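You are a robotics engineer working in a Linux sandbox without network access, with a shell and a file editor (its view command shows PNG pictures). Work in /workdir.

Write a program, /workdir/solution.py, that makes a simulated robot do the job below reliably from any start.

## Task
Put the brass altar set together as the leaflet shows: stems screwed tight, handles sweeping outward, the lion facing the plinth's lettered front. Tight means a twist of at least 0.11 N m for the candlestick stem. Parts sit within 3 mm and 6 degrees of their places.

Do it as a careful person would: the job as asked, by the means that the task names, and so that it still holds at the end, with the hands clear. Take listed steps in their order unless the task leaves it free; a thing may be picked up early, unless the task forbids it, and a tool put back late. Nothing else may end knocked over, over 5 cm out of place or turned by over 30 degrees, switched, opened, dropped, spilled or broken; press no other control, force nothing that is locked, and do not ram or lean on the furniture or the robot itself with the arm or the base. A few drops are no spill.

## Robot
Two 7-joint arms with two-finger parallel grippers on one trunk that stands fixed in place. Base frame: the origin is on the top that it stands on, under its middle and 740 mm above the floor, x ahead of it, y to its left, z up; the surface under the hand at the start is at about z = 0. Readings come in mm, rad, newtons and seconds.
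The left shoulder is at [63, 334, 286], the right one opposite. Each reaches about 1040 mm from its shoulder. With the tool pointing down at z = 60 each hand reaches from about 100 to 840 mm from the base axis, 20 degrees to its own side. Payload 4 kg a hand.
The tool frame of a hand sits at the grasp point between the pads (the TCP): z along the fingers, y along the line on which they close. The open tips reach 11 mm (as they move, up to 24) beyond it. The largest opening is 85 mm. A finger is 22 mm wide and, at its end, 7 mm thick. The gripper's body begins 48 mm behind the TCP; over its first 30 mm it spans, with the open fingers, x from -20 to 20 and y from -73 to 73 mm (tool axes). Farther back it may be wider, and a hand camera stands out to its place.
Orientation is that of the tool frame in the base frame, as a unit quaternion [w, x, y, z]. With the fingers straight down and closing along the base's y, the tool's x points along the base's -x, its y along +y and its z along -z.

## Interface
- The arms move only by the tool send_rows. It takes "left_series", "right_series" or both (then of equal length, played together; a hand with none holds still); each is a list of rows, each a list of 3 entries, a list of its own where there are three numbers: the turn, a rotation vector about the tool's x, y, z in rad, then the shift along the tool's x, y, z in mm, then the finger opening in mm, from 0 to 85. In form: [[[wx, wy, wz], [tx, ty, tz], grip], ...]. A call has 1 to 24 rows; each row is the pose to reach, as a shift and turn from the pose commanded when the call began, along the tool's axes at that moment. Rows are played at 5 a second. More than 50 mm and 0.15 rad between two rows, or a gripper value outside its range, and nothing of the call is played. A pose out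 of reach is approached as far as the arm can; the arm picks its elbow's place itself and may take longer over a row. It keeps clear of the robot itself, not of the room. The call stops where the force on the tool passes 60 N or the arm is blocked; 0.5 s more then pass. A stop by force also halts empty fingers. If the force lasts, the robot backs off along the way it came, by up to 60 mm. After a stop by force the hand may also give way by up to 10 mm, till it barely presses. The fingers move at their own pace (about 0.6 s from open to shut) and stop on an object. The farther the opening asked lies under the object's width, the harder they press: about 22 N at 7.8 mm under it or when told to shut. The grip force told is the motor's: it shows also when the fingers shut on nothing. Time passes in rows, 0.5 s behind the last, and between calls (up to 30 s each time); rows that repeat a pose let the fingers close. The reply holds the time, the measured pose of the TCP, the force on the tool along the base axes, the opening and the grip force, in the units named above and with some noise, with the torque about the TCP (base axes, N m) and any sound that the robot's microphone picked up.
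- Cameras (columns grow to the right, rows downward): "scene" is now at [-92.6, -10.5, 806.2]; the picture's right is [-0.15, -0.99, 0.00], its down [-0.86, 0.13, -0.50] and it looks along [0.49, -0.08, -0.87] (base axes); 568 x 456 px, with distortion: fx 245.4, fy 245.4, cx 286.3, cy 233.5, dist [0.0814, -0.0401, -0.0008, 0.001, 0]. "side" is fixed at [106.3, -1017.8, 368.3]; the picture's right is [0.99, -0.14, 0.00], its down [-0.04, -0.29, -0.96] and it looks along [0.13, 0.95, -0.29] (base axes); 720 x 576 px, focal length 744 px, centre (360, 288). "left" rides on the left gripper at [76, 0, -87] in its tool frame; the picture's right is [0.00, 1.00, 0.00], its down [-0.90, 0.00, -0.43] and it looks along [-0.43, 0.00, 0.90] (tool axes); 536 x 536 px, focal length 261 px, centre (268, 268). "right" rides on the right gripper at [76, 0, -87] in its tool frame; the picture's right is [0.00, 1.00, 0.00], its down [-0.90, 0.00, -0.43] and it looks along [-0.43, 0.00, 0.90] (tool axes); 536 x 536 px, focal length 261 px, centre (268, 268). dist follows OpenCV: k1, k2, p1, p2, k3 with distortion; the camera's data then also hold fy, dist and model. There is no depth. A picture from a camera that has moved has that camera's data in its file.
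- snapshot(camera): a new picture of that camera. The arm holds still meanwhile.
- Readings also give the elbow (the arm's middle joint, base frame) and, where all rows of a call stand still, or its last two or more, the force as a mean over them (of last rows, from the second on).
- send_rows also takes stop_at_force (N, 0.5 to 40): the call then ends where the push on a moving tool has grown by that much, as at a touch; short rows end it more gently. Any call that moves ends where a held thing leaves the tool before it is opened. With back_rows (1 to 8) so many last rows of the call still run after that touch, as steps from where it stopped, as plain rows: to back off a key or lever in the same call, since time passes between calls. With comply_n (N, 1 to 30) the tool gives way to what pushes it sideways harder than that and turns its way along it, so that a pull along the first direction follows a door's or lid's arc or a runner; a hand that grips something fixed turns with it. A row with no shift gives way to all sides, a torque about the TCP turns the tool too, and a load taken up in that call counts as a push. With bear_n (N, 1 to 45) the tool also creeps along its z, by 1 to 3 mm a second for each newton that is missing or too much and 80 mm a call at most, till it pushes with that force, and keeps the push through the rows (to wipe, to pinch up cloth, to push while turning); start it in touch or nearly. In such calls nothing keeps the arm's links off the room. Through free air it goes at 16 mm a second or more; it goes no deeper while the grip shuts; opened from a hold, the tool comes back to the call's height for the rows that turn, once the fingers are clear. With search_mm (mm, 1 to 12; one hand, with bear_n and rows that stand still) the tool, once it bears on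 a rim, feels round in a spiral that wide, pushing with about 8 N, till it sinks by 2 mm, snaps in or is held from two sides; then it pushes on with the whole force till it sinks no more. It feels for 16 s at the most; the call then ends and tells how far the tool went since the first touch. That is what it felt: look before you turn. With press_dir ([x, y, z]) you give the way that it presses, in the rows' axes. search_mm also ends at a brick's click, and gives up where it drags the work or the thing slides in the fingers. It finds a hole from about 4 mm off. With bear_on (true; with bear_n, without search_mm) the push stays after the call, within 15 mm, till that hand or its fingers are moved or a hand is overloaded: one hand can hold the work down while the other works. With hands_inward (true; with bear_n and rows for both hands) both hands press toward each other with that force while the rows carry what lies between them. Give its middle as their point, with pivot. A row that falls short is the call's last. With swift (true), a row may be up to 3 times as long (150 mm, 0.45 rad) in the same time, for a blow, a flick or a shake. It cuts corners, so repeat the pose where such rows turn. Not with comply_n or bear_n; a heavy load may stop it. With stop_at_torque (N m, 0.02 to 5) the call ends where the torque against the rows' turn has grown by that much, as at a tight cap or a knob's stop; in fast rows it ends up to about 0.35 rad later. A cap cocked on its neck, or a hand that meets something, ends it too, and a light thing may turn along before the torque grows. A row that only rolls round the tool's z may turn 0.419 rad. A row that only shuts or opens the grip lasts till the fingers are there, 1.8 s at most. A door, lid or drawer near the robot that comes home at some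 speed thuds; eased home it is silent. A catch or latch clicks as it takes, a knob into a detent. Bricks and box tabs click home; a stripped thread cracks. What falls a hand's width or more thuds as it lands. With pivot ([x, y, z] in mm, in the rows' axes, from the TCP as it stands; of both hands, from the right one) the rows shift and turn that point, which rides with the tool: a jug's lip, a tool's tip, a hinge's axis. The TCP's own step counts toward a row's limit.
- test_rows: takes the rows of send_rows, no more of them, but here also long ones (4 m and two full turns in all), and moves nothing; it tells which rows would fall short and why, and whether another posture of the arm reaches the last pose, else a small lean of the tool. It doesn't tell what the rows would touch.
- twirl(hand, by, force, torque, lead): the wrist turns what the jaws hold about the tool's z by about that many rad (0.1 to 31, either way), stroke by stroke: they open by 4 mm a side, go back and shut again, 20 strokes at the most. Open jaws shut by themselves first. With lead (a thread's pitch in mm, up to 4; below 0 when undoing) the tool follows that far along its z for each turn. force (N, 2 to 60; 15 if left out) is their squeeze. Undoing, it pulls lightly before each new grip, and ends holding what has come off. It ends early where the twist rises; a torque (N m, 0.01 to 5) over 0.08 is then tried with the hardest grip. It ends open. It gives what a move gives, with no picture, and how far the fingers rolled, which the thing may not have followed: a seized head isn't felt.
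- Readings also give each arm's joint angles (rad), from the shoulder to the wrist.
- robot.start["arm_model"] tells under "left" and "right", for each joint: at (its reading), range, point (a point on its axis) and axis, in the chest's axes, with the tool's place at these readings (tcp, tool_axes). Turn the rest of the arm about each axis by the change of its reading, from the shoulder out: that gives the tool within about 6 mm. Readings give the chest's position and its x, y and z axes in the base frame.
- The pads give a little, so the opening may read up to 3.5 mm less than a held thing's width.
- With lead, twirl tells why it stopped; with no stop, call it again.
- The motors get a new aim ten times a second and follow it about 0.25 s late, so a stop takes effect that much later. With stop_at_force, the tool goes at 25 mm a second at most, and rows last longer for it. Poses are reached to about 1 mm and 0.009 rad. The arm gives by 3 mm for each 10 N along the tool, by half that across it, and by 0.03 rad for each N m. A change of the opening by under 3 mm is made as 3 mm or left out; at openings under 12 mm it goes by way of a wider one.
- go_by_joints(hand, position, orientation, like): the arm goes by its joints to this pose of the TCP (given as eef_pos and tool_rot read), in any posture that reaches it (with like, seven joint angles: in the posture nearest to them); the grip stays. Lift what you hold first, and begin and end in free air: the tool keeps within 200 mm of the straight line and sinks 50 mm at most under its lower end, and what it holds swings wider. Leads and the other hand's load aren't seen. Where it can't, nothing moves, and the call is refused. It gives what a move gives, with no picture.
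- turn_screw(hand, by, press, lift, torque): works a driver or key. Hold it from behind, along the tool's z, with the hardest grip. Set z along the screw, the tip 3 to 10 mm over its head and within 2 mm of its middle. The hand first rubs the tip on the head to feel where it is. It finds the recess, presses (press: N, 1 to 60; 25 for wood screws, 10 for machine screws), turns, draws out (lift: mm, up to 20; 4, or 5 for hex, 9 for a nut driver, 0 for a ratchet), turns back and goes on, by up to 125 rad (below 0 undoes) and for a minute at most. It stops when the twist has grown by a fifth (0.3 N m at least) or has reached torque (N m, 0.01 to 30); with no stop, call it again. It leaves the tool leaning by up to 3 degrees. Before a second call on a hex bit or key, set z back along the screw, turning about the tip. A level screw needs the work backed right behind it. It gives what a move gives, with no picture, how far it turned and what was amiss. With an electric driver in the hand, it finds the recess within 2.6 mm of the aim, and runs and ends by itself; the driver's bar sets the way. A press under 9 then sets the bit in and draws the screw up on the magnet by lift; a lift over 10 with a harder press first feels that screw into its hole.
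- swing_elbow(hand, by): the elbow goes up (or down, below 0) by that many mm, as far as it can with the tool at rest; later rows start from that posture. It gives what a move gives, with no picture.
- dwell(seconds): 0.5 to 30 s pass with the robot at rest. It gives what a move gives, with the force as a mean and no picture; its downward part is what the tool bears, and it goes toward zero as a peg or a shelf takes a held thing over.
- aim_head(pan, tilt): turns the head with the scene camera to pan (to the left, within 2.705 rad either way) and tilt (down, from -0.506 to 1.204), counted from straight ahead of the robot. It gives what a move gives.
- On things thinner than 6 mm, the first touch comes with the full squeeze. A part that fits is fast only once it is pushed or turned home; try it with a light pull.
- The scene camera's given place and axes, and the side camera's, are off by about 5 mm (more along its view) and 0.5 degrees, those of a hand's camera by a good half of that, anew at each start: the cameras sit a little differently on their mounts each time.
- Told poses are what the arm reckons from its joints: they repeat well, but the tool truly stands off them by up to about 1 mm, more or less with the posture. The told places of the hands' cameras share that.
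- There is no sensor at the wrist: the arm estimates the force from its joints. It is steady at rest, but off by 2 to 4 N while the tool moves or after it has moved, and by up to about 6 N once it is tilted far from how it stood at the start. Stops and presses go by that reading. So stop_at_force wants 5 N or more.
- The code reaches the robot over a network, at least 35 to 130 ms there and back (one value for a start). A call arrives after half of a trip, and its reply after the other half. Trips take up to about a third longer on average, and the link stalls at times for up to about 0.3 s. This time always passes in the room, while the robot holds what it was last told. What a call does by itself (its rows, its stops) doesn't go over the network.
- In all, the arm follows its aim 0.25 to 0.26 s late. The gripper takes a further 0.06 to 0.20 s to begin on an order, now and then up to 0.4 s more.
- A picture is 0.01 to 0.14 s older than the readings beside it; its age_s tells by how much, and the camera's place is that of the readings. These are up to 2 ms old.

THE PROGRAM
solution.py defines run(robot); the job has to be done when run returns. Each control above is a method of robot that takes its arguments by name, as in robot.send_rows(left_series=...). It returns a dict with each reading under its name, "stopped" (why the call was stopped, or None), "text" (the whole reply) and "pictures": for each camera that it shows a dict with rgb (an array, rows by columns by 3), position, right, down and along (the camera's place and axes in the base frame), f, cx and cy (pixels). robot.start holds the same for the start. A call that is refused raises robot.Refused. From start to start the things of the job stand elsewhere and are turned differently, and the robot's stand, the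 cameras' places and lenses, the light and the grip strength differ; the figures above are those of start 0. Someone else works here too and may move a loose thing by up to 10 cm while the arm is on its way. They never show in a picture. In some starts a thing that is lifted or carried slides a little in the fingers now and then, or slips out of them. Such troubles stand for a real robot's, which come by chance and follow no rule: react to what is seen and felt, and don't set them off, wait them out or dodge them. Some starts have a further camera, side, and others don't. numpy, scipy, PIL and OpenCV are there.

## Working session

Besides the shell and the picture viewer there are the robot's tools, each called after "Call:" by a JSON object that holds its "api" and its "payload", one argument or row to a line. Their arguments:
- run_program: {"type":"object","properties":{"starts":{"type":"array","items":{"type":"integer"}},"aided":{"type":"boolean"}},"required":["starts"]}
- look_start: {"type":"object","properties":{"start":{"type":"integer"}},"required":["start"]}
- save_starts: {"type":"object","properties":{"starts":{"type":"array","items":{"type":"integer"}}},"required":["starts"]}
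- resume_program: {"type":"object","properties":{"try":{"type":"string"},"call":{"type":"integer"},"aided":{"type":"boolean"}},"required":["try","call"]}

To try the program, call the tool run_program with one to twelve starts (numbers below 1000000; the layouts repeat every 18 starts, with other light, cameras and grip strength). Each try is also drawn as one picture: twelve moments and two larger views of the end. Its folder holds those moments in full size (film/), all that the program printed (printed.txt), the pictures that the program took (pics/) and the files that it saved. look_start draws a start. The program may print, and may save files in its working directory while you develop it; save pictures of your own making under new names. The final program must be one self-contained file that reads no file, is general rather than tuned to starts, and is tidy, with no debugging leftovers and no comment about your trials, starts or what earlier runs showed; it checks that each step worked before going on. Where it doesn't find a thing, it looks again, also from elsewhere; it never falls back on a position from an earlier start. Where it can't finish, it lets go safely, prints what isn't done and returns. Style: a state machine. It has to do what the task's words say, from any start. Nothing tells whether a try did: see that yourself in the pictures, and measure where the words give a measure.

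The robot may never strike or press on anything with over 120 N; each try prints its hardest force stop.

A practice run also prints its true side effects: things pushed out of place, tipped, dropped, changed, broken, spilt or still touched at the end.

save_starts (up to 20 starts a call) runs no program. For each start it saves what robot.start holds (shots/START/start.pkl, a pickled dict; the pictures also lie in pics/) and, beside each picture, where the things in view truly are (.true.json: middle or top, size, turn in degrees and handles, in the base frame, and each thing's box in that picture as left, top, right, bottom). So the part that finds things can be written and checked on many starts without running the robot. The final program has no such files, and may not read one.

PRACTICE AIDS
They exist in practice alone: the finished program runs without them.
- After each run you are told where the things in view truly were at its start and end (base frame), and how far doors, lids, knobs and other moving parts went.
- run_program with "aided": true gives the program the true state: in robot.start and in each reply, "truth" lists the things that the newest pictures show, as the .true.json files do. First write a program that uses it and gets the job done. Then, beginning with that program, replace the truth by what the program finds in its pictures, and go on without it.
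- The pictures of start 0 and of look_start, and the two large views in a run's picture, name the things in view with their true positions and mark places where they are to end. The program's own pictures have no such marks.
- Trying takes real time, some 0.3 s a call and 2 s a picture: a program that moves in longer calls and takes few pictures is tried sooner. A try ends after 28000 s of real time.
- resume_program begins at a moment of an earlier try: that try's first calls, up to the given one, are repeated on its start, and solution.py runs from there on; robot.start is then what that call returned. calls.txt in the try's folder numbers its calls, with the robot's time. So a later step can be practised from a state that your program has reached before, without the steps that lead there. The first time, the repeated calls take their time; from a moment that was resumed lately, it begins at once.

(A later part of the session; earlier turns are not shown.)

```bash
cd /workdir && cat src/d_vision.py
```

```text
# ---------------------------------------------------------------- pictures and edge fitting

class Thing:
    """A shape at a pose; base is the thing that it sits in or on, if any."""

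    def __init__(self, kind, T, shape=None, base=None):
        self.kind, self.T, self.shape, self.base = kind, T, shape or SHAPES[kind], base

    def rides_on(self, thing):
        return self.base is not None and (self.base is thing or self.base.rides_on(thing))

    @property
    def middle(self):
        return place(self.T, self.shape.middle)


def camera_pose(picture):
    axes = np.array([picture["right"], picture["down"], picture["along"]], float).T
    return pose(picture["position"], Rotation.from_matrix(axes).as_matrix())


class View:
    """One picture, with the pose of its camera (x right, y down, z along the view)."""

    def __init__(self, picture, mount=None, screens=()):
        rgb = np.ascontiguousarray(picture["rgb"][..., :3])
        self.f, self.centre = picture["f"], np.array([picture["cx"], picture["cy"]]) - 0.5
        if picture.get("dist") is not None:
            K = np.array([[self.f, 0, self.centre[0]], [0, picture.get("fy", self.f), self.centre[1]], [0, 0, 1]])
            rgb = cv2.undistort(rgb, K, np.array(picture["dist"], float), None, K * [1, self.f / K[1, 1], 1] ** np.eye(3))
        self.told = camera_pose(picture)
        self.mount = np.eye(4) if mount is None else mount
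        self.screens = list(screens)
        self.size = np.array(rgb.shape[1::-1])
        self.colour = rgb.astype(np.float32) / self.white(rgb)
        red, green, blue = cv2.split(cv2.GaussianBlur(self.colour, (0, 0), 0.7))
        self.yellow = (green - blue) / (red + green + blue + 0.06)
        self.redness = (red - green) / (red + green + blue + 0.06)
        self.screened = self.silhouette(self.screens)
        self.brass = (self.yellow > 0.075) & (self.redness < 0.09 + 0.9 * self.yellow) & ~self.screened

    @staticmethod
    def white(rgb):
        """The colour of the table's top: the usual one among the bright and nearly grey pixels."""
        pixels = rgb[::4, ::4].reshape(-1, 3).astype(np.float32)
        grey = pixels[np.ptp(pixels, axis=1) < 0.22 * pixels.max(1) + 1]
        if len(grey) < 50:
            return np.float32([170, 170, 170])
        level = grey.sum(1)
        return np.maximum(np.median(grey[level >= 0.75 * np.percentile(level, 97)], axis=0), 40)

    @property
    def T(self):
        return self.told @ self.mount

    def project(self, points):
        """Pixels and depths of points."""
        local = place(inverse(self.T), points)
        return self.f * local[..., :2] / np.maximum(local[..., 2:], 1.0) + self.centre, local[..., 2]

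    def inside(self, pixels, border=0):
        return ((pixels >= border) & (pixels <= self.size - 1 - border)).all(-1)

    def ground(self, pixels, height):
        """Where the rays through pixels meet a level plane."""
        local = (np.asarray(pixels, float) - self.centre) / self.f
        rays = np.concatenate([local, np.ones_like(local[..., :1])], -1) @ self.T[:3, :3].T
        return self.T[:3, 3] + rays * (height - self.T[2, 3]) / np.minimum(rays[..., 2:], -1e-3)

    def silhouette(self, things, corner=(0, 0), size=None):
        """Mask of things in the picture, or in a window of it."""
        mask = np.zeros(tuple(self.size if size is None else size)[::-1], np.uint8)
        for thing in things:
            slabs = thing.shape.slabs
            pixels, depth = self.project(place(thing.T, np.vstack(slabs)))
            pixels = np.clip((pixels - corner) * 8, -8e4, 8e4).round().astype(np.int32)
            start = 0
            for slab in slabs:
                span = slice(start, start + len(slab))
                start += len(slab)
                if depth[span].max() > 10:
                    cv2.fillConvexPoly(mask, cv2.convexHull(pixels[span]), 1, cv2.LINE_8, 3)
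        return mask.astype(bool)

    def hidden(self, points, things):
        """Which points lie behind any of the things."""
        eye = self.T[:3, 3]
        rays = points - eye
        lengths = norm(rays)
        hidden = np.zeros(len(points), bool)
        for thing in things:
            to_middle = thing.middle - eye
            near = np.flatnonzero(~hidden & (norm(np.cross(rays, to_middle)) < thing.shape.radius * lengths))
            if not len(near):
                continue
            back = inverse(thing.T)
            corners = thing.shape.corners - place(back, eye)
            offsets = (thing.shape.normals * corners[:, 0]).sum(1)
            corners, normals, offsets = corners[offsets < 0], thing.shape.normals[offsets < 0], offsets[offsets < 0]
            ways = (unit(rays[near]) @ thing.T[:3, :3]).astype(np.float32)
            within = np.ones((len(near), len(corners)), bool)
            for i in range(3):
                within &= ways @ np.cross(corners[:, i], corners[:, i - 1]).T.astype(np.float32) >= 0
            ray, face = np.nonzero(within)
            reach = offsets[face] / np.minimum((ways[ray] * normals[face]).sum(1), -1e-9)
            hidden[near[ray[reach < lengths[near[ray]] - 1.0]]] = True
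        return hidden

    def edges(self, thing, others=(), gap=2.5):
        """Indices of a thing's edge points that show in this picture, about gap pixels apart."""
        shape = thing.shape
        eye = place(inverse(thing.T), self.T[:3, 3])
        front = ((eye - shape.corners[:, 0]) * shape.normals).sum(1) > 0
        facing = front[shape.edge_sides].sum(1)
        index = np.flatnonzero((facing == 1) | ((facing == 2) & shape.edge_sharp))
        points = place(thing.T, shape.edge_points[index])
        pixels, depth = self.project(points)
        across = norm(np.cross(unit(shape.edge_points[index] - eye), shape.edge_ways[index]))
        keep = np.flatnonzero(self.inside(pixels, 4) & (depth > 25) & (across > 0.25))
        keep = keep[np.unique(np.round(pixels[keep] / gap) @ [1, 4096], return_index=True)[1]]
        return index[keep[~self.hidden(points[keep], [thing, *others, *self.screens])]]

    def match(self, thing, index, reach, masks=None):
        """Look across each edge point for an edge in the picture, up to reach pixels away.

        With masks (of the thing, and of other brass), only the outline counts, and only where yellow ends.
        Gives the points, how far off the edges lie (pixels), how that changes as a point moves, and a weight.
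        """
        points = place(thing.T, thing.shape.edge_points[index])
        pixels, depth = self.project(points)
        ways = unit(self.project(points + 0.1 * thing.shape.edge_ways[index] @ thing.T[:3, :3].T)[0] - pixels)
        normals = ways[:, ::-1] * [1, -1]
        steps = np.arange(-reach - 1.5, reach + 1.6, 0.5)

        def across(image, offsets):
            grids = [(pixels + side * ways)[:, None] + offsets[:, None] * normals[:, None] for side in (-1, 0, 1)]
            return sum(cv2.remap(image, grid.astype(np.float32), None, cv2.INTER_CUBIC,
                                 borderMode=cv2.BORDER_REPLICATE) for grid in grids) / 3

        if masks is None:
            profile = across(self.colour, steps)
            slope, faint = norm(profile[:, 2:] - profile[:, :-2]), 0.05
        else:
            own, other = (across(mask, np.array([-2.0, 2.0])) > 0.5 for mask in masks)
            outward = (own[:, 0].astype(int) - own[:, 1]) * ~(other & ~own).any(1)
            profile = across(self.yellow, steps) * outward[:, None]
            slope, faint = np.maximum(profile[:, :-2] - profile[:, 2:], 0), 0.015
        slope = (slope[:, :-2] + 2 * slope[:, 1:-1] + slope[:, 2:]) / 4
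        before, here, after, steps = slope[:, :-2], slope[:, 1:-1], slope[:, 2:], steps[3:-3]
        merit = ((here >= before) & (here > after)) * here / (here + 1.6 * faint) * np.exp(-(steps / reach) ** 2)
        rows, best = np.arange(len(index)), merit.argmax(1)
        before, here, after = before[rows, best], here[rows, best], after[rows, best]
        misses = steps[best] + 0.25 * (before - after) / np.minimum(before - 2 * here + after, -1e-6)
        weights = np.where(merit[rows, best] > 0, here ** 2 / (here ** 2 + faint ** 2), 0)
        towards = (normals * (pixels - self.centre)).sum(1, keepdims=True)
        slopes = np.hstack([normals * self.f, -towards]) / depth[:, None] @ self.T[:3, :3].T
        return points, np.where(weights > 0, misses, reach), slopes, weights

    def contrast(self, thing, others=()):
        """How much more brass a thing's silhouette is than the band around it, and how much of it is in view."""
        centre, depth = self.project(thing.middle)
        reach = 1.5 * thing.shape.radius * self.f / max(depth, 30) + 6
        corner, end = np.clip([centre - reach, centre + reach], 0, self.size).astype(int)
        if (end - corner).min() < 4:
            return 0.0, 0.0
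        window = np.s_[corner[1]:end[1], corner[0]:end[0]]
        mask = self.silhouette([thing], corner, end - corner)
        blind = self.silhouette([other for other in others if other.kind in BRASS], corner, end - corner)
        seen = ~self.screened[window] & ~grown(blind, 1)
        inner, band = ~grown(~mask, 1) & seen, grown(mask, 4) & ~grown(mask, 1) & seen
        if min(inner.sum(), band.sum()) < 12:
            return 0.0, 0.0
        brass = self.brass[window]
        return brass[inner].mean() - brass[band].mean(), np.sqrt(inner.sum()) * seen[mask].mean()


def grown(mask, pixels):
    disc = cv2.getStructuringElement(cv2.MORPH_ELLIPSE, (2 * pixels + 1,) * 2)
    return cv2.dilate(mask.astype(np.uint8), disc).astype(bool)


ON_TABLE, IN_PLACE, FIXED = (1e-4, 1e-4, 0.5, 20, 20, 0.3), (0.004, 0.004, 0.006, 0.3, 0.3, 0.2), (1e-4,) * 6
NEAR, LOOSE = (0.002, 0.002, 0.5, 20, 20, 1), (0.1, 0.1, 0.1, 3, 3, 3)
SNUG = (0.01, 0.015, 0.02, 0.2, 0.3, 0.2)
COARSE, FINE = (12, 8, 5, 3, 2, 1.5, 1.5), (3, 2, 1.5, 1.5)


def fit(thing, views, freedom=ON_TABLE, reaches=FINE, others=(), axes=np.eye(3), mount=None):
    """Move a thing until its edges lie on the pictures' edges; gives the share of its edges that then match.

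    freedom holds how far it is expected to turn about and shift along the given axes. The others hide parts
    of it, and those that ride on it move and count with it. With mount, the correction to the pose of the
    views' camera is adjusted too, in place.
    """
    spread = np.array([*freedom, 0.008, 0.008, 0.008, 4, 4, 4][:6 if mount is None else 12], float)
    moved, share = np.zeros(len(spread)), 0.0
    group = [thing] + [other for other in others if other.rides_on(thing)]
    everything = [thing] + [other for other in others if other is not thing]
    for count, reach in enumerate(reaches):
        if count == 0 or reaches[count - 1] >= 3:
            shown = [(view, member, view.edges(member, [other for other in everything if other is not member]))
                     for view in views for member in group]
            shown = [entry for entry in shown if len(entry[2]) >= 8]
            if not shown:
                return 0.0
        centre, rows, misses, weights = thing.middle, [], [], []
        for view, member, index in shown:
            masks = None
            if reach > 3 and member.kind in BRASS:
                brass = [other for other in everything if other.kind in BRASS and other is not member]
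                masks = [view.silhouette(things).astype(np.float32) for things in ([member], brass)]
            points, miss, slopes, weight = view.match(member, index, reach, masks)
            row = [np.cross(points - centre, slopes) @ axes, slopes @ axes]
            if mount is not None:
                camera = view.T
                row += [-np.cross(points - camera[:3, 3], slopes) @ camera[:3, :3], -slopes @ camera[:3, :3]]
            rows.append(np.hstack(row))
            misses.append(miss)
            weights.append(weight)
        rows, misses, weights = np.vstack(rows), np.concatenate(misses), np.concatenate(weights)
        step = np.zeros(len(spread))
        for scale in (0.7, 0.4, 0.25):
            trust = weights / (1 + ((misses - rows @ step) / (scale * reach)) ** 2) ** 2 / max(1, reach / 2) ** 2
            weighted = rows.T * trust
            step = np.linalg.solve(weighted @ rows + np.diag(spread ** -2), weighted @ misses - moved / spread ** 2)
        moved += step
        for member in group:
            member.T = pose(centre + axes @ step[3:6], axes @ step[:3]) @ pose(-centre) @ member.T
        if mount is not None:
            mount[:] = mount @ pose(step[9:], step[6:9])
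        share = np.mean((np.abs(misses - rows @ step) < 0.8) * np.minimum(1, 2 * weights))
    return share


def rest_poses(kind):
    """The ways a part can stand or lie on the table, each with its middle over the origin."""
    shape = SHAPES[kind]
    poses = []
    for down in np.array(DOWNS.get(kind, [-UP]), float):
        T = pose(turn=Rotation.align_vectors(-UP, down)[0].as_matrix()) if down[2] < 1 else spin(y=np.pi)
        poses.append(pose(-place(T, shape.middle) * [1, 1, 0] - place(T, shape.points)[:, 2].min() * UP) @ T)
    return poses


def yaw_choices(kind, rest, count=24):
    return [0.0] if kind in ROUND and abs(rest[2, 2]) > 0.99 else np.arange(count) * 2 * np.pi / count


def guesses(view, kinds, known):
    """Things whose silhouettes are like the brass patches that the known things don't account for."""
    explained = grown(view.silhouette(known), 2)
    mask = cv2.morphologyEx(view.brass.astype(np.uint8), cv2.MORPH_CLOSE, np.ones((3, 3), np.uint8)) & ~explained
    _, labels, boxes, centres = cv2.connectedComponentsWithStats(mask.astype(np.uint8))
    blind = view.screened | explained
    found = []
    for label in range(1, len(boxes)):
        spot = view.ground(centres[label], 20)
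        scale = view.f / max(view.project(spot)[1], 1)
        if not (150 < boxes[label, 4] / scale ** 2 < 16000 and boxes[label, 4] > 25 and on_table(spot)):
            continue
        corner = np.maximum(centres[label] - 110 * scale, 0).astype(int)
        end = np.minimum(centres[label] + 110 * scale, view.size).astype(int)
        window = np.s_[corner[1]:end[1], corner[0]:end[0]]
        patch, seen = labels[window] == label, ~blind[window]
        ranked = []
        for kind in kinds:
            for rest in RESTS[kind]:
                ratio = boxes[label, 4] / scale ** 2 / SHAPES[kind].radius ** 2
                if not 0.25 < ratio < 4.5:
                    continue
                height = place(rest, SHAPES[kind].middle)[2]
                tries = []
                for yaw in yaw_choices(kind, rest):
                    thing = Thing(kind, pose(view.ground(centres[label], height) * [1, 1, 0], (0, 0, yaw)) @ rest)
                    drawn = view.silhouette([thing], corner, end - corner)
                    moments = cv2.moments((drawn & seen).astype(np.uint8))
                    if not moments["m00"]:
                        continue
                    middle = np.array([moments["m10"], moments["m01"]]) / moments["m00"] + corner
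                    thing.T = pose(view.ground(centres[label], height) - view.ground(middle, height)) @ thing.T
                    drawn = np.roll(drawn, np.round(centres[label] - middle).astype(int), (1, 0)) & seen
                    tries.append(((drawn & patch).sum() / (drawn | patch).sum(), yaw, thing))
                tries.sort(key=lambda entry: -entry[0])
                ranked += tries[:1] + [t for t in tries if abs(wrap(t[1] - tries[0][1])) > 1.5][:1]
        ranked.sort(key=lambda entry: -entry[0])
        found += [thing for likeness, _, thing in ranked[:4] if likeness > max(0.5, ranked[0][0] - 0.15)]
    return found


def alike(a, b, reach=4.0):
    """Whether two things are the same kind in nearly the same pose."""
    between = inverse(a.T) @ b.T
    angle = lean_of(between) if a.kind in ROUND else norm(turn_of(between))
    return a.kind == b.kind and norm(a.middle - b.middle) < reach and angle < 0.2


def evidence(thing, views, others=(), reaches=COARSE, freedom=ON_TABLE):
    """Fit a guess and tell how well the pictures bear it out, from 0 to 1."""
    views = [view for view in views if view.inside(view.project(thing.middle)[0], 6)]
    views = sorted(views, key=lambda view: norm(view.T[:3, 3] - thing.middle))[:6]
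    share = fit(thing, views, freedom, reaches, others)
    if not share:
        return 0.0
    contrasts, weights = np.transpose([view.contrast(thing, [other for other in others if other is not thing])
                                       for view in views])
    return np.sqrt(share) * max(0.0, np.average(contrasts, weights=weights + 1e-6))


def settle_turn(thing, views, others):
    """Try a thing turned other ways about the vertical, and keep the way that the pictures bear out best."""
    centre = pose(thing.middle * [1, 1, 0])
    turns = yaw_choices(thing.kind, thing.T, 8 if thing.kind == "lid" else 2)
    tries = [Thing(thing.kind, centre @ spin(z=turn) @ inverse(centre) @ thing.T) for turn in turns]
    scores = [evidence(guess, views, others, COARSE[2:]) for guess in tries]
    thing.T, thing.score = tries[np.argmax(scores)].T, max(scores)


def detect(views, wanted, known=()):
    """The wanted kinds of things (each as often as it is listed) that the pictures show besides the known ones."""
    tried, rated = [], []
    hiding = [thing for thing in known if thing.kind != "leaflet"]
    for view in views:
        for thing in guesses(view, sorted(set(wanted)), hiding):
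            if not any(alike(thing, other, 5) for other in tried):
                tried += [Thing(thing.kind, thing.T), thing]
                thing.score = evidence(thing, views, known)
                rated.append(thing)
    found, wanted = [], list(wanted)
    for thing in sorted(rated, key=lambda thing: -thing.score):
        if thing.score > 0.4 and thing.kind in wanted and not any(overlap(thing, other) for other in found):
            found.append(thing)
            wanted.remove(thing.kind)
    for thing in found:
        settle_turn(thing, views, [*known, *(other for other in found if other is not thing)])
    return found


def overlap(a, b):
    """Whether either thing's middle lies within the other's box."""
    return any((np.abs(place(inverse(q.T), p.middle) - q.shape.middle) < (q.shape.high - q.shape.low) / 2 + 3).all()
               or norm((p.middle - q.middle)[:2]) < 15 for p, q in ((a, b), (b, a)))


def detect_plinth(views, riders=()):
    """The plinth's pose, from its dark red top; its three holes, or the parts on it, tell its front.

    riders are the parts on it, with poses in its frame.
    """
    tried, rated = [], []
    for view in views:
        red = (view.redness > 0.08) & (view.yellow < 0.05) & (view.colour[..., 0] < 0.9) & ~view.screened
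        red = cv2.morphologyEx(red.astype(np.uint8), cv2.MORPH_OPEN, np.ones((2, 2), np.uint8))
        red = cv2.morphologyEx(red, cv2.MORPH_CLOSE, np.ones((9, 9), np.uint8))
        for outline in cv2.findContours(red, cv2.RETR_EXTERNAL, cv2.CHAIN_APPROX_SIMPLE)[0]:
            points = view.ground(outline[:, 0], 0.7 * PLINTH_TOP)[:, :2].astype(np.float32)
            centre, sides, degrees = cv2.minAreaRect(points)
            if not (on_table(centre) and 270 < max(sides) < 345 and 85 < min(sides) < 150):
                continue
            for flip in (0, np.pi):
                start = pose((*centre, 0), (0, 0, np.radians(degrees) + np.pi / 2 * (sides[1] > sides[0]) + flip))
                plinth = Thing("plinth", start)
                if not any(alike(plinth, other, 8) for other in tried):
                    parts = [Thing(rider.kind, start @ rider.T, base=plinth) for rider in riders]
                    rated.append((fit(plinth, views, reaches=COARSE, others=parts), plinth.T))
                    tried += [Thing("plinth", start), plinth]
    share, T = max(rated, key=lambda entry: entry[0], default=(0, None))
    return T if share > 0.3 else None


def detect_handles(stand, views, others):
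    """The handles that stand in the stand's slots, whichever way round it is."""
    rated = []
    for flip in (0, np.pi):
        handles = [Thing("handle", stand.T @ spin(z=flip) @ slot, base=stand) for slot in RACK_SLOTS]
        shares = [fit(handle, views, IN_PLACE, FINE, [*others, stand]) for handle in handles]
        rated.append((max(shares), flip, [handle for handle, share in zip(handles, shares) if share > 0.33]))
    _, flip, handles = max(rated, key=lambda entry: entry[0])
    stand.T = stand.T @ spin(z=flip)
    return handles


def detect_leaflets(view):
    """The leaflets that stand along the far side of the work, from their outlines in the head's picture."""
    grey = cv2.GaussianBlur(np.log(view.colour + 0.1), (0, 0), 0.9)
    slopes = np.stack([cv2.Sobel(grey, cv2.CV_32F, *order) / 8 for order in ((1, 0), (0, 1))], -1)
    bearings = np.arange(12) * np.pi / 12
    strength = norm(np.moveaxis(slopes @ [np.cos(bearings), np.sin(bearings)], 2, -1))
    strength = np.maximum(strength - np.roll(strength, 6, -1), 0)
    strength = strength / (strength + 0.02)
    spots = np.stack(np.meshgrid(np.arange(440, 680, 5), np.arange(-900, 900, 5), [0]), -1).reshape(-1, 3)
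    best, yaws = np.zeros(len(spots)), np.zeros(len(spots))
    for yaw in np.add.outer([-np.pi / 2, np.pi / 2], np.arange(-0.27, 0.28, 0.03)).ravel():
        corners = view.project(spots[:, None] + place(spin(z=yaw), LEAFLET_BOARD))[0].astype(np.float32)
        sides = np.roll(corners, -1, 1) - corners
        across = np.round(np.arctan2(sides[..., 0], -sides[..., 1]) * 12 / np.pi).astype(int) % 12
        pixels = np.round(corners + np.linspace(0.03, 0.97, 14)[:, None, None, None] * sides).astype(int)
        x, y = np.moveaxis(np.clip(pixels, 0, view.size - 1), -1, 0)
        score = np.sqrt((strength[y, x, across] * view.inside(pixels)).mean(0)).mean(1) ** 2
        best, yaws = np.maximum(score, best), np.where(score > best, yaw, yaws)
    leaflets = []
    for _ in range(3):
        i = best.argmax()
        if best[i] > 0.42:
            leaflets.append(Thing("leaflet", pose(spots[i], (0, 0, yaws[i]))))
        best[np.abs(spots[:, 1] - spots[i, 1]) < 400] = 0
    return leaflets


def on_table(point):
    return -60 < point[0] < 620 and abs(point[1]) < 800


BRASS = ("urn", "handle", "lid", "stem", "pan", "socket", "rack", "stand")
DOWNS = {"stem": [-UP, (1, 0, 0.02)], "handle": [(0, 1, 0), (0, -1, 0)]}
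RESTS = {kind: rest_poses(kind) for kind in BRASS}
```

```bash
cd /workdir && cat src/e_motion.py src/f_plan.py
```

```text
# ---------------------------------------------------------------- obstacles and arms

FLIGHT_HEIGHT = 335.0


class Setback(Exception):
    """A step didn't go as it should; the part is looked for and taken again."""


def column(x, y, radius, bottom, top):
    a, z = np.meshgrid(np.arange(0, 2 * np.pi, 16 / radius), np.arange(bottom, top, 16))
    return np.c_[x + radius * np.cos(a.ravel()), y + radius * np.sin(a.ravel()), z.ravel()]


class Gripper:
    """The hand at one opening, with what it holds, for measuring gaps to clouds of points."""

    def __init__(self, opening, load=None):
        boxes = hand_boxes(opening)
        if load is not None:
            boxes.append((load.T @ pose(load.shape.middle), (load.shape.high - load.shape.low) / 2))
        self.frames = np.array([T for T, _ in boxes])
        self.halves = np.array([half for _, half in boxes])
        signs = np.array(list(itertools.product((-1, 1), repeat=3)))
        self.corners = np.vstack([place(T, signs * half) for T, half in boxes])
        self.low, self.high = self.corners.min(0), self.corners.max(0)

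    def gap(self, tool, cloud, limit=25.0):
        """The smallest gap to the points, up to limit."""
        local = place(inverse(tool), cloud)
        local = local[((local > self.low - limit) & (local < self.high + limit)).all(1)]
        if not len(local):
            return limit
        inside = (local[None] - self.frames[:, None, :3, 3]) @ self.frames[:, :3, :3]
        return min(limit, norm(np.maximum(np.abs(inside) - self.halves[:, None], 0)).min())

    def lowest(self, tool, skip=0):
        """The height of the lowest corner, leaving out so many of the first boxes."""
        return (self.corners[8 * skip:] @ tool[2, :3]).min() + tool[2, 3]


class Arm:
    """One arm: its readings, its reach, and the calls that move it."""

    def __init__(self, robot, name):
        self.robot, self.name = robot, name
        model, chest = robot.start["arm_model"][name], np.array(robot.start["chest position"])
        joints = np.array(model["point"])
        self.shoulder = chest + [*joints[0, :2], joints[1, 2]]
        self.upper, self.fore, self.wrist = norm(np.diff([*joints[[1, 3, 5]], model["tcp"]], axis=0))
        self.signs = np.resize([np.sign(np.dot(model["axis"][6], model["tool_axes"][2])), 1], 7)
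        self.side = np.sign(self.shoulder[1])
        self.read(robot.start)
        self.aim, self.opening = self.tool, 85.0
        self.mount, self.offsets, self.load, self.parked = np.eye(4), [], None, False

    def read(self, reply):
        def value(key):
            return np.array(reply[f"{self.name}_{key}"], float)

        self.tool = pose(value("eef_pos"), Rotation.from_quat(np.roll(value("tool_rot"), -1)).as_matrix())
        self.joints, self.elbow, self.force, self.torque = map(value, ("joint angles", "elbow", "force", "torque"))
        self.width, self.squeeze = float(value("gripper_width")), float(value("grip_force"))
        self.stopped = reply["stopped"]
        self.short = any("out of reach" in key for key in reply)

    def look(self):
        """A picture from the hand's camera. Its pose also gives the tool's more finely than the readings do."""
        picture = self.robot.snapshot(camera=self.name)["pictures"][self.name]
        self.offsets.append(picture["position"] - (self.tool @ CAMERA)[:3, 3])
        picture = dict(picture, position=picture["position"] - np.median(self.offsets, axis=0))
        self.tool = camera_pose(picture) @ inverse(CAMERA)
        return View(picture, self.mount, hand_screens(self.tool, self.width))

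    def rows(self, poses, opening):
        rows, turn = [], np.zeros(3)
        for step in inverse(self.aim) @ np.array(poses):
            short = turn_of(step)
            turn = min(short, short - 2 * np.pi * unit(short), key=lambda vector: norm(vector - turn))
            rows.append([turn.tolist(), step[:3, 3].tolist(), float(opening)])
        return {f"{self.name}_series": rows}

    def play(self, poses, opening=None, **options):
        """Send one call of rows; tells whether it ran to its end."""
        self.opening = self.opening if opening is None else opening
        self.parked = False
        reply = self.robot.send_rows(**self.rows(poses, self.opening), **options)
        self.read(reply)
        yielded = "now the measured one" in reply["text"] or self.short or self.stopped
        self.aim = self.tool if yielded or distance(self.tool, poses[-1]) > 6 else poses[-1]
        return not (self.stopped or self.short)

    def follow(self, path, step=32.0, turn=0.13, **options):
        """Go through poses in even rows; tells whether the last was reached without a stop."""
        poses = subdivide([self.aim, *path], step, turn)
        return all(self.play(poses[i:i + 22], **options) for i in range(0, len(poses), 22))

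    def move(self, path, **options):
        if not self.follow(path, **options):
            raise Setback(f"the {self.name} hand was stopped: {self.stopped or 'out of reach'}")

    def rise(self):
        if self.aim[2, 3] < FLIGHT_HEIGHT - 1:
            self.follow([raised(self.aim, FLIGHT_HEIGHT)])

    def set_fingers(self, opening):
        self.play([self.aim] * 5, float(np.clip(opening, 0, 85)))

    def can_follow(self, path):
        """Ask the controller whether it would get through these poses."""
        poses = [path[i] for i in np.unique(np.linspace(0, len(path) - 1, 24).round().astype(int))]
        try:
            return "fall short" not in self.robot.test_rows(**self.rows(poses, self.opening))["text"]
        except self.robot.Refused:
            return False

    def posture(self, position, way):
        """With the elbow up: the first six joint angles, the wrist's span, and the tool's axes with the last at 0."""
        wrist = position - self.wrist * way
        span = norm(wrist - self.shoulder)
        out = (wrist - self.shoulder) / span
        bearing = np.arctan2(out[1], out[0])
        corners = np.arccos(np.clip([(self.upper ** 2 + span ** 2 - self.fore ** 2) / (2 * self.upper * span),
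                                     (span ** 2 - self.upper ** 2 - self.fore ** 2) / (2 * self.upper * self.fore)], -1, 1))
        lift, elbow = np.arccos(out[2]) - corners[0], corners[1]
        forearm = about_z(bearing) @ about_y(lift + elbow)
        x, y, z = way @ forearm
        twist, bend = np.arctan2(y, x), np.arccos(np.clip(z, -1, 1))
        axes = forearm @ about_z(twist) @ about_y(bend) * [-1, -1, 1]
        return np.array([-bearing, lift, 0, elbow, twist, bend]), span, axes

    def angles(self, tool):
        """The joint angles of that posture, as a left arm counts them, and the wrist's span from the shoulder."""
        angles, span, axes = self.posture(tool[:3, 3], tool[:3, 2])
        return np.append(angles, yaw_of(axes.T @ tool[:3, :3])), span

    def strain(self, tool):
        """A cost for nearing the arm's limits; infinite beyond them."""
        (*_, twist, bend, roll), span = self.angles(tool)
        if not (250 < span < self.upper + self.fore - 6 and bend < 1.98 and abs(twist) < 2.4 and abs(roll) < 2.9):
            return np.inf
        excess = np.array([(285 - span) / 40, (span - 680) / 50, (0.4 - bend) / 0.3, (bend - 1.8) / 0.2,
                           (abs(roll) - 2.3) / 0.5])
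        return (np.maximum(excess, 0) ** 2).sum() + 0.02 * roll ** 2 + 0.3 * (span / 700) ** 2

    def arc(self, start, end, bow=0.0):
        """Poses from start to end that lead the wrist round the shoulder and keep its roll within range."""
        def polar(T):
            x, y, _ = T[:3, 3] - self.wrist * T[:3, 2] - self.shoulder
            return np.array([np.hypot(x, y), np.arctan2(y, x), T[2, 3], self.angles(T)[0][6]])

        a, b = polar(start), polar(end)
        tilt = swing(start[:3, 2], end[:3, 2])
        count = int(max(distance(start, end) / 35, abs(b[3] - a[3]) / 0.2, abs(b[1] - a[1]) / 0.12, norm(tilt) / 0.12)) + 1
        poses = []
        for t in np.arange(1, count) / count:
            radius, bearing, height, roll = a + t * (b - a) - [bow * np.sin(np.pi * t), 0, 0, 0]
            way = Rotation.from_rotvec(t * tilt).apply(start[:3, 2])
            position = self.shoulder + [radius * np.cos(bearing), radius * np.sin(bearing), 0] + self.wrist * way
            position[2] = height
            poses.append(pose(position, self.posture(position, way)[2]) @ spin(z=roll))
        return poses + [end]

    def fly(self, goal):
        """Go by the joints to a pose high above the table, ending with the elbow up; tells whether it got there."""
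        self.rise()
        quaternion = np.roll(Rotation.from_matrix(goal[:3, :3]).as_quat(), 1)
        self.read(self.robot.go_by_joints(hand=self.name, position=goal[:3, 3].tolist(), orientation=quaternion.tolist(),
                                          like=(self.signs * self.angles(goal)[0]).tolist()))
        arrived = distance(self.tool, goal) < 6 and not self.stopped
        self.aim, self.parked = goal if arrived else self.tool, False
        return arrived


def subdivide(path, step, turn):
    """The poses of a path after its first, with more put in so that no step is too long."""
    poses = []
    for A, B in zip(path, path[1:]):
        rotation = turn_of(inverse(A) @ B)
        count = int(max(distance(A, B) / step, norm(rotation) / turn)) + 1
        poses += [pose(A[:3, 3] + t * (B - A)[:3, 3], (A @ pose(turn=t * rotation))[:3, :3])
                  for t in np.arange(1, count + 1) / count]
    return poses


def raised(T, height, way=UP):
    """A pose brought up to a height along a direction."""
    return pose(way * max(0.0, height - T[2, 3]) / max(way[2], 0.5)) @ T


def routes(arm, start, end, gripper, cloud, margin=20.0):
    """Free paths from start to end: up, round the shoulder and down, the lowest first."""
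    def gap(T):
        return min(gripper.gap(T, cloud), gripper.lowest(T))

    def free(path, wanted):
        return all(np.isfinite(arm.strain(T)) for T in path) and all(gap(T) >= wanted(T) for T in path)

    def leg(T, height):
        least = min(8.0, gap(T) - 0.5)
        tops = (raised(T, height, way) for way in (unit(UP - T[:3, 2]), UP, -T[:3, 2]))
        return next((top for top in tops if free(subdivide([T, top], 20, 1), lambda _: least)), None)

    floor = min(start[2, 3], end[2, 3])
    for height in (floor, *np.arange(floor // 50 * 50 + 50, 420, 50)):
        A, B = leg(start, height), leg(end, height)
        if A is None or B is None:
            continue
        ends = [(T, gap(T) - 0.5) for T in (A, B)]
        for bow in (0, 90, -90)[:1 if distance(A, B) < 120 else 3]:
            over = arm.arc(A, B, bow)
            if free(over, lambda T: min(margin, *(least + 0.2 * distance(T, top) for top, least in ends))):
                yield [A, *over, end]

# ---------------------------------------------------------------- seats, grasps and the choice among them

SPARE = 14.0                # how much wider than a part the fingers open
STAND_OFFS = (90, 35, 0)    # how far back from a grasp the hand looks at the part
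HOVERS = (70, 25)           # how far over a seat's entry the hand looks at it
TURNS = [spin(z=angle) for angle in np.arange(24) * np.pi / 12]

# Where a part can be held: the point between the pads, the width there, how far the tips may pass that point, the
# bearings of the hand about the part's z (at 0 the fingers close along its y), its largest pitch, and a cost.
HOLDS = {
    "urn": [((0, 0, 100.5), 52, 12, np.arange(12) * np.pi / 6, 1.6, 0)],
    "handle": [((3, 0, 36), 12, 16, (0, np.pi), 1.6, 0), ((-1.5, 0, 21), 15.5, 7, (-np.pi / 2, np.pi / 2), 2.7, 2)],
    "lid": [((0, -1.5, 52), 18.7, 24, (-np.pi / 2, np.pi / 2), 1.6, 0)],
    "stem": [((0, 0, 75), 21.8, 7, (0,), 0, 0), ((0, 0, 37), 27, 9, (0,), 2.7, 0)],
    "pan": [((0, 0, 8.5), 54, 6, (0,), 1.6, 0)],
    "socket": [((0, 0, 28), 24, 12, (0,), 2.7, 0)],
}


class Seat:
    """A place for a part: at an offset from the thing in another seat, or from the base frame if there is none.

    The part enters it from above, depth mm before it is home. If it is free, the part may face any way.
    """

    def __init__(self, kind, under=None, offset=np.eye(4), depth=0.0, free=False, cost=0.0, part=None):
        self.kind, self.under, self.offset, self.depth, self.cost, self.part = kind, under, offset, depth, cost, part
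        self.turns = TURNS if free else TURNS[:1]
        self.threaded = kind == "stem" and under is not None

    @property
    def T(self):
        return self.offset if self.under is None else self.under.part.T @ self.offset

    def holds(self, part):
        """Whether a part sits in it, well within what the task allows."""
        off = inverse(self.T) @ part.T
        return norm(off[:3, 3]) < 4.2 and (lean_of(off) if self.kind in ROUND else norm(turn_of(off))) < 0.08


def altar_seats(plinth):
    """The seats of the parts, in the leaflet's order."""
    urn = Seat("urn", plinth, shift(z=PLINTH_TOP - PIN_LENGTH), PIN_LENGTH)
    handles = [Seat("handle", urn, spin(z=turn) @ shift(LUG_X, 0, LUG_TOP), TENON_LENGTH) for turn in (0, np.pi)]
    lid = Seat("lid", urn, shift(z=URN_TOP - PLUG_LENGTH), PLUG_LENGTH)
    stems = [Seat("stem", plinth, shift(x, 0, FOOT_TOP), STUD_LENGTH, True) for x in (-FOOT_X, FOOT_X)]
    pans = [Seat("pan", stem, shift(z=STEM_SHOULDER), PEG_LENGTH, True) for stem in stems]
    sockets = [Seat("socket", pan, shift(z=PAN_FLOOR), PEG_LENGTH - PAN_FLOOR, True) for pan in pans]
    return [urn, *handles, lid, *stems, *pans, *sockets]


class Grasp:
    """A pose of the tool in a part's frame, and the part's width between the pads."""

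    def __init__(self, T, width, cost):
        self.T, self.width, self.cost = T, width, cost
        self.shut, self.open = gripper(width), gripper(width + SPARE)


@functools.cache
def gripper(opening):
    return Gripper(opening)


@functools.cache
def grasps(kind):
    """The grasps of a part in which only the pads touch it."""
    cloud, found = SHAPES[kind].cloud, []
    for point, width, depth, bearings, most, cost in HOLDS[kind]:
        pitches = np.arange(-(most // 0.26), most // 0.26 + 1) * 0.26
        for bearing, pitch, share in itertools.product(bearings, pitches, (1, 0.5, 0.1)):
            T = pose(point, (0, 0, bearing)) @ TOOL_DOWN @ spin(y=pitch) @ shift(z=share * depth - tip_reach(width))
            if gripper(width + 1.5).gap(T, cloud) > 0.2 and gripper(width + SPARE).gap(T, cloud) > 3:
                found.append(Grasp(T, width, cost + (1 - share) ** 2))
    return found


def cheapest(options, surcharge):
    """The cost and the result of the cheapest option. Each is a pair of a cost and an item; surcharge gives the
    rest of an item's cost and its result, and is only asked for items that can still win."""
    best = (np.inf, None)
    for cost, item in sorted(options, key=lambda option: option[0]):
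        if cost >= best[0]:
            break
        more, result = surcharge(item)
        if cost + more < best[0]:
            best = (cost + more, result)
    return best


def effort(arm, tool):
    lean = np.pi - lean_of(tool)
    return np.inf if lean > 1.15 else arm.strain(tool) + 1.5 * lean ** 2


def lifted(T, height):
    return shift(z=height) @ T


def tightness(arm, grasp, tool, cloud, swivel=False):
    """A cost for how near the hand comes to things, open on its own line and shut on the vertical."""
    checks = [(grasp.open, tool @ shift(z=-back)) for back in (0, 20, 50, 90)]
    checks += [(grasp.shut, lifted(tool, height)) for height in (0, 25, 50, 80)]
    if grasp.shut.lowest(tool) < 1.2 or not all(np.isfinite(arm.strain(T)) for _, T in checks):
        return np.inf
    if swivel:
        checks += [(grasp.open, tool @ turn) for turn in TURNS[::2]]
    gap = 25.0
    for hand, T in checks:
        gap = hand.gap(T, cloud, gap)
        if gap < 2:
            return np.inf
    return (max(0.0, 14 - gap) / 8) ** 2 + (max(0.0, 20 - grasp.open.lowest(tool, 2)) / 15) ** 2 * 0.2


def coaxial(held):
    """Whether a part at this pose in the tool frame points out along the tool's axis."""
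    return np.pi - lean_of(held) < 0.06 and norm(held[:2, 3]) < 4


def landings(arm, held, seats):
    """The options, with their costs, for bringing a part that has this pose in the tool frame to one of the seats."""
    places = [(seat, seat.T @ turn) for seat in seats if coaxial(held) or not seat.threaded for turn in seat.turns]
    return [(seat.cost + effort(arm, T @ inverse(held)), (seat, T)) for seat, T in places]


def best_landing(arm, grasp, held, options, cloud):
    """The cost of the best of these options, and its seat with the part's pose there."""
    return cheapest(options, lambda landing: (
        tightness(arm, grasp, landing[1] @ inverse(held), cloud, landing[0].threaded), landing))


class Job:
    """One move of a part: the arm, the grasp, and the seats that it may go to."""

    def __init__(self, arm, part, grasp, grip, seats):
        self.arm, self.part, self.grasp, self.grip, self.seats = arm, part, grasp, grip, seats
        self.seat, self.turn, self.tries = None, None, 0
        self.key = (arm.name, part.kind, *np.round(self.pick[:3, 1:3] * 2).ravel())

    @property
    def pick(self):
        return self.part.T @ self.grip

    def over(self, height):
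        """The tool's pose with the held part so high over its seat's entry."""
        return lifted(self.seat.T @ self.turn @ inverse(self.arm.load.T), self.seat.depth + height)


def best_job(arms, part, seats, cloud_for, setbacks):
    """The cost of the best way to take a part to one of the seats, and that job. Ways that went wrong cost more."""
    def pick_cost(job):
        return np.inf if abs(job.pick[2, 1]) > 0.2 else effort(job.arm, job.pick) + 1.5 * setbacks[job.key]

    def surcharge(option):
        floor, arm, grasp, picks, lands = option
        pick, job = cheapest(picks, lambda job: (tightness(arm, grasp, job.pick, clouds[arm]), job))
        land = best_landing(arm, grasp, inverse(grasp.T), lands, clouds[arm])[0] if job else np.inf
        return pick + land - floor, job

    options, clouds = [], {arm: cloud_for(arm, part) for arm in arms}
    for arm, grasp in itertools.product(arms, grasps(part.kind)):
        jobs = [Job(arm, part, grasp, turn @ grasp.T, seats) for turn in (TURNS if part.kind in ROUND else TURNS[:1])]
        picks = [(pick_cost(job), job) for job in jobs]
        floor = min(cost for cost, _ in picks)
        if np.isfinite(floor):
            lands = landings(arm, inverse(grasp.T), seats)
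            floor += min((cost for cost, _ in lands), default=np.inf)
            options.append((floor + grasp.cost, (floor, arm, grasp, picks, lands)))
    return cheapest(options, surcharge)


def table_seats(part, rest, arms, cloud, count=8):
    """Places on the table for a part in a rest pose, where there is room to take it up again from over its top."""
    around, standing = cKDTree(cloud), lean_of(rest) < 0.1
    seats = []
    for x, y, turn in itertools.product(range(180, 421, 30), range(-510, 511, 30), TURNS[:1] if standing else TURNS[::2]):
        T = shift(x, y) @ turn @ rest
        middle, way = place(T, part.shape.middle), -unit(T[:3, 2] + UP)
        room = around.query([middle, middle - 110 * way, middle - 220 * way])[0] - [part.shape.radius, 50, 50]
        if room.min() > 10:
            ease = min(effort(arm, pose(middle, arm.posture(middle, way)[2])) for arm in arms)
            cost = 2 * ease + norm(part.middle[:2] - (x, y)) / 500 + (max(0.0, 60 - room.min()) / 40) ** 2
            seats.append(Seat(part.kind, offset=T, free=standing, cost=cost))
    chosen = []
    for seat in sorted(seats, key=lambda seat: seat.cost):
        if len(chosen) < count and np.isfinite(seat.cost) and all(distance(seat.T, other.T) > 70 for other in chosen):
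            chosen.append(seat)
    return chosen
```

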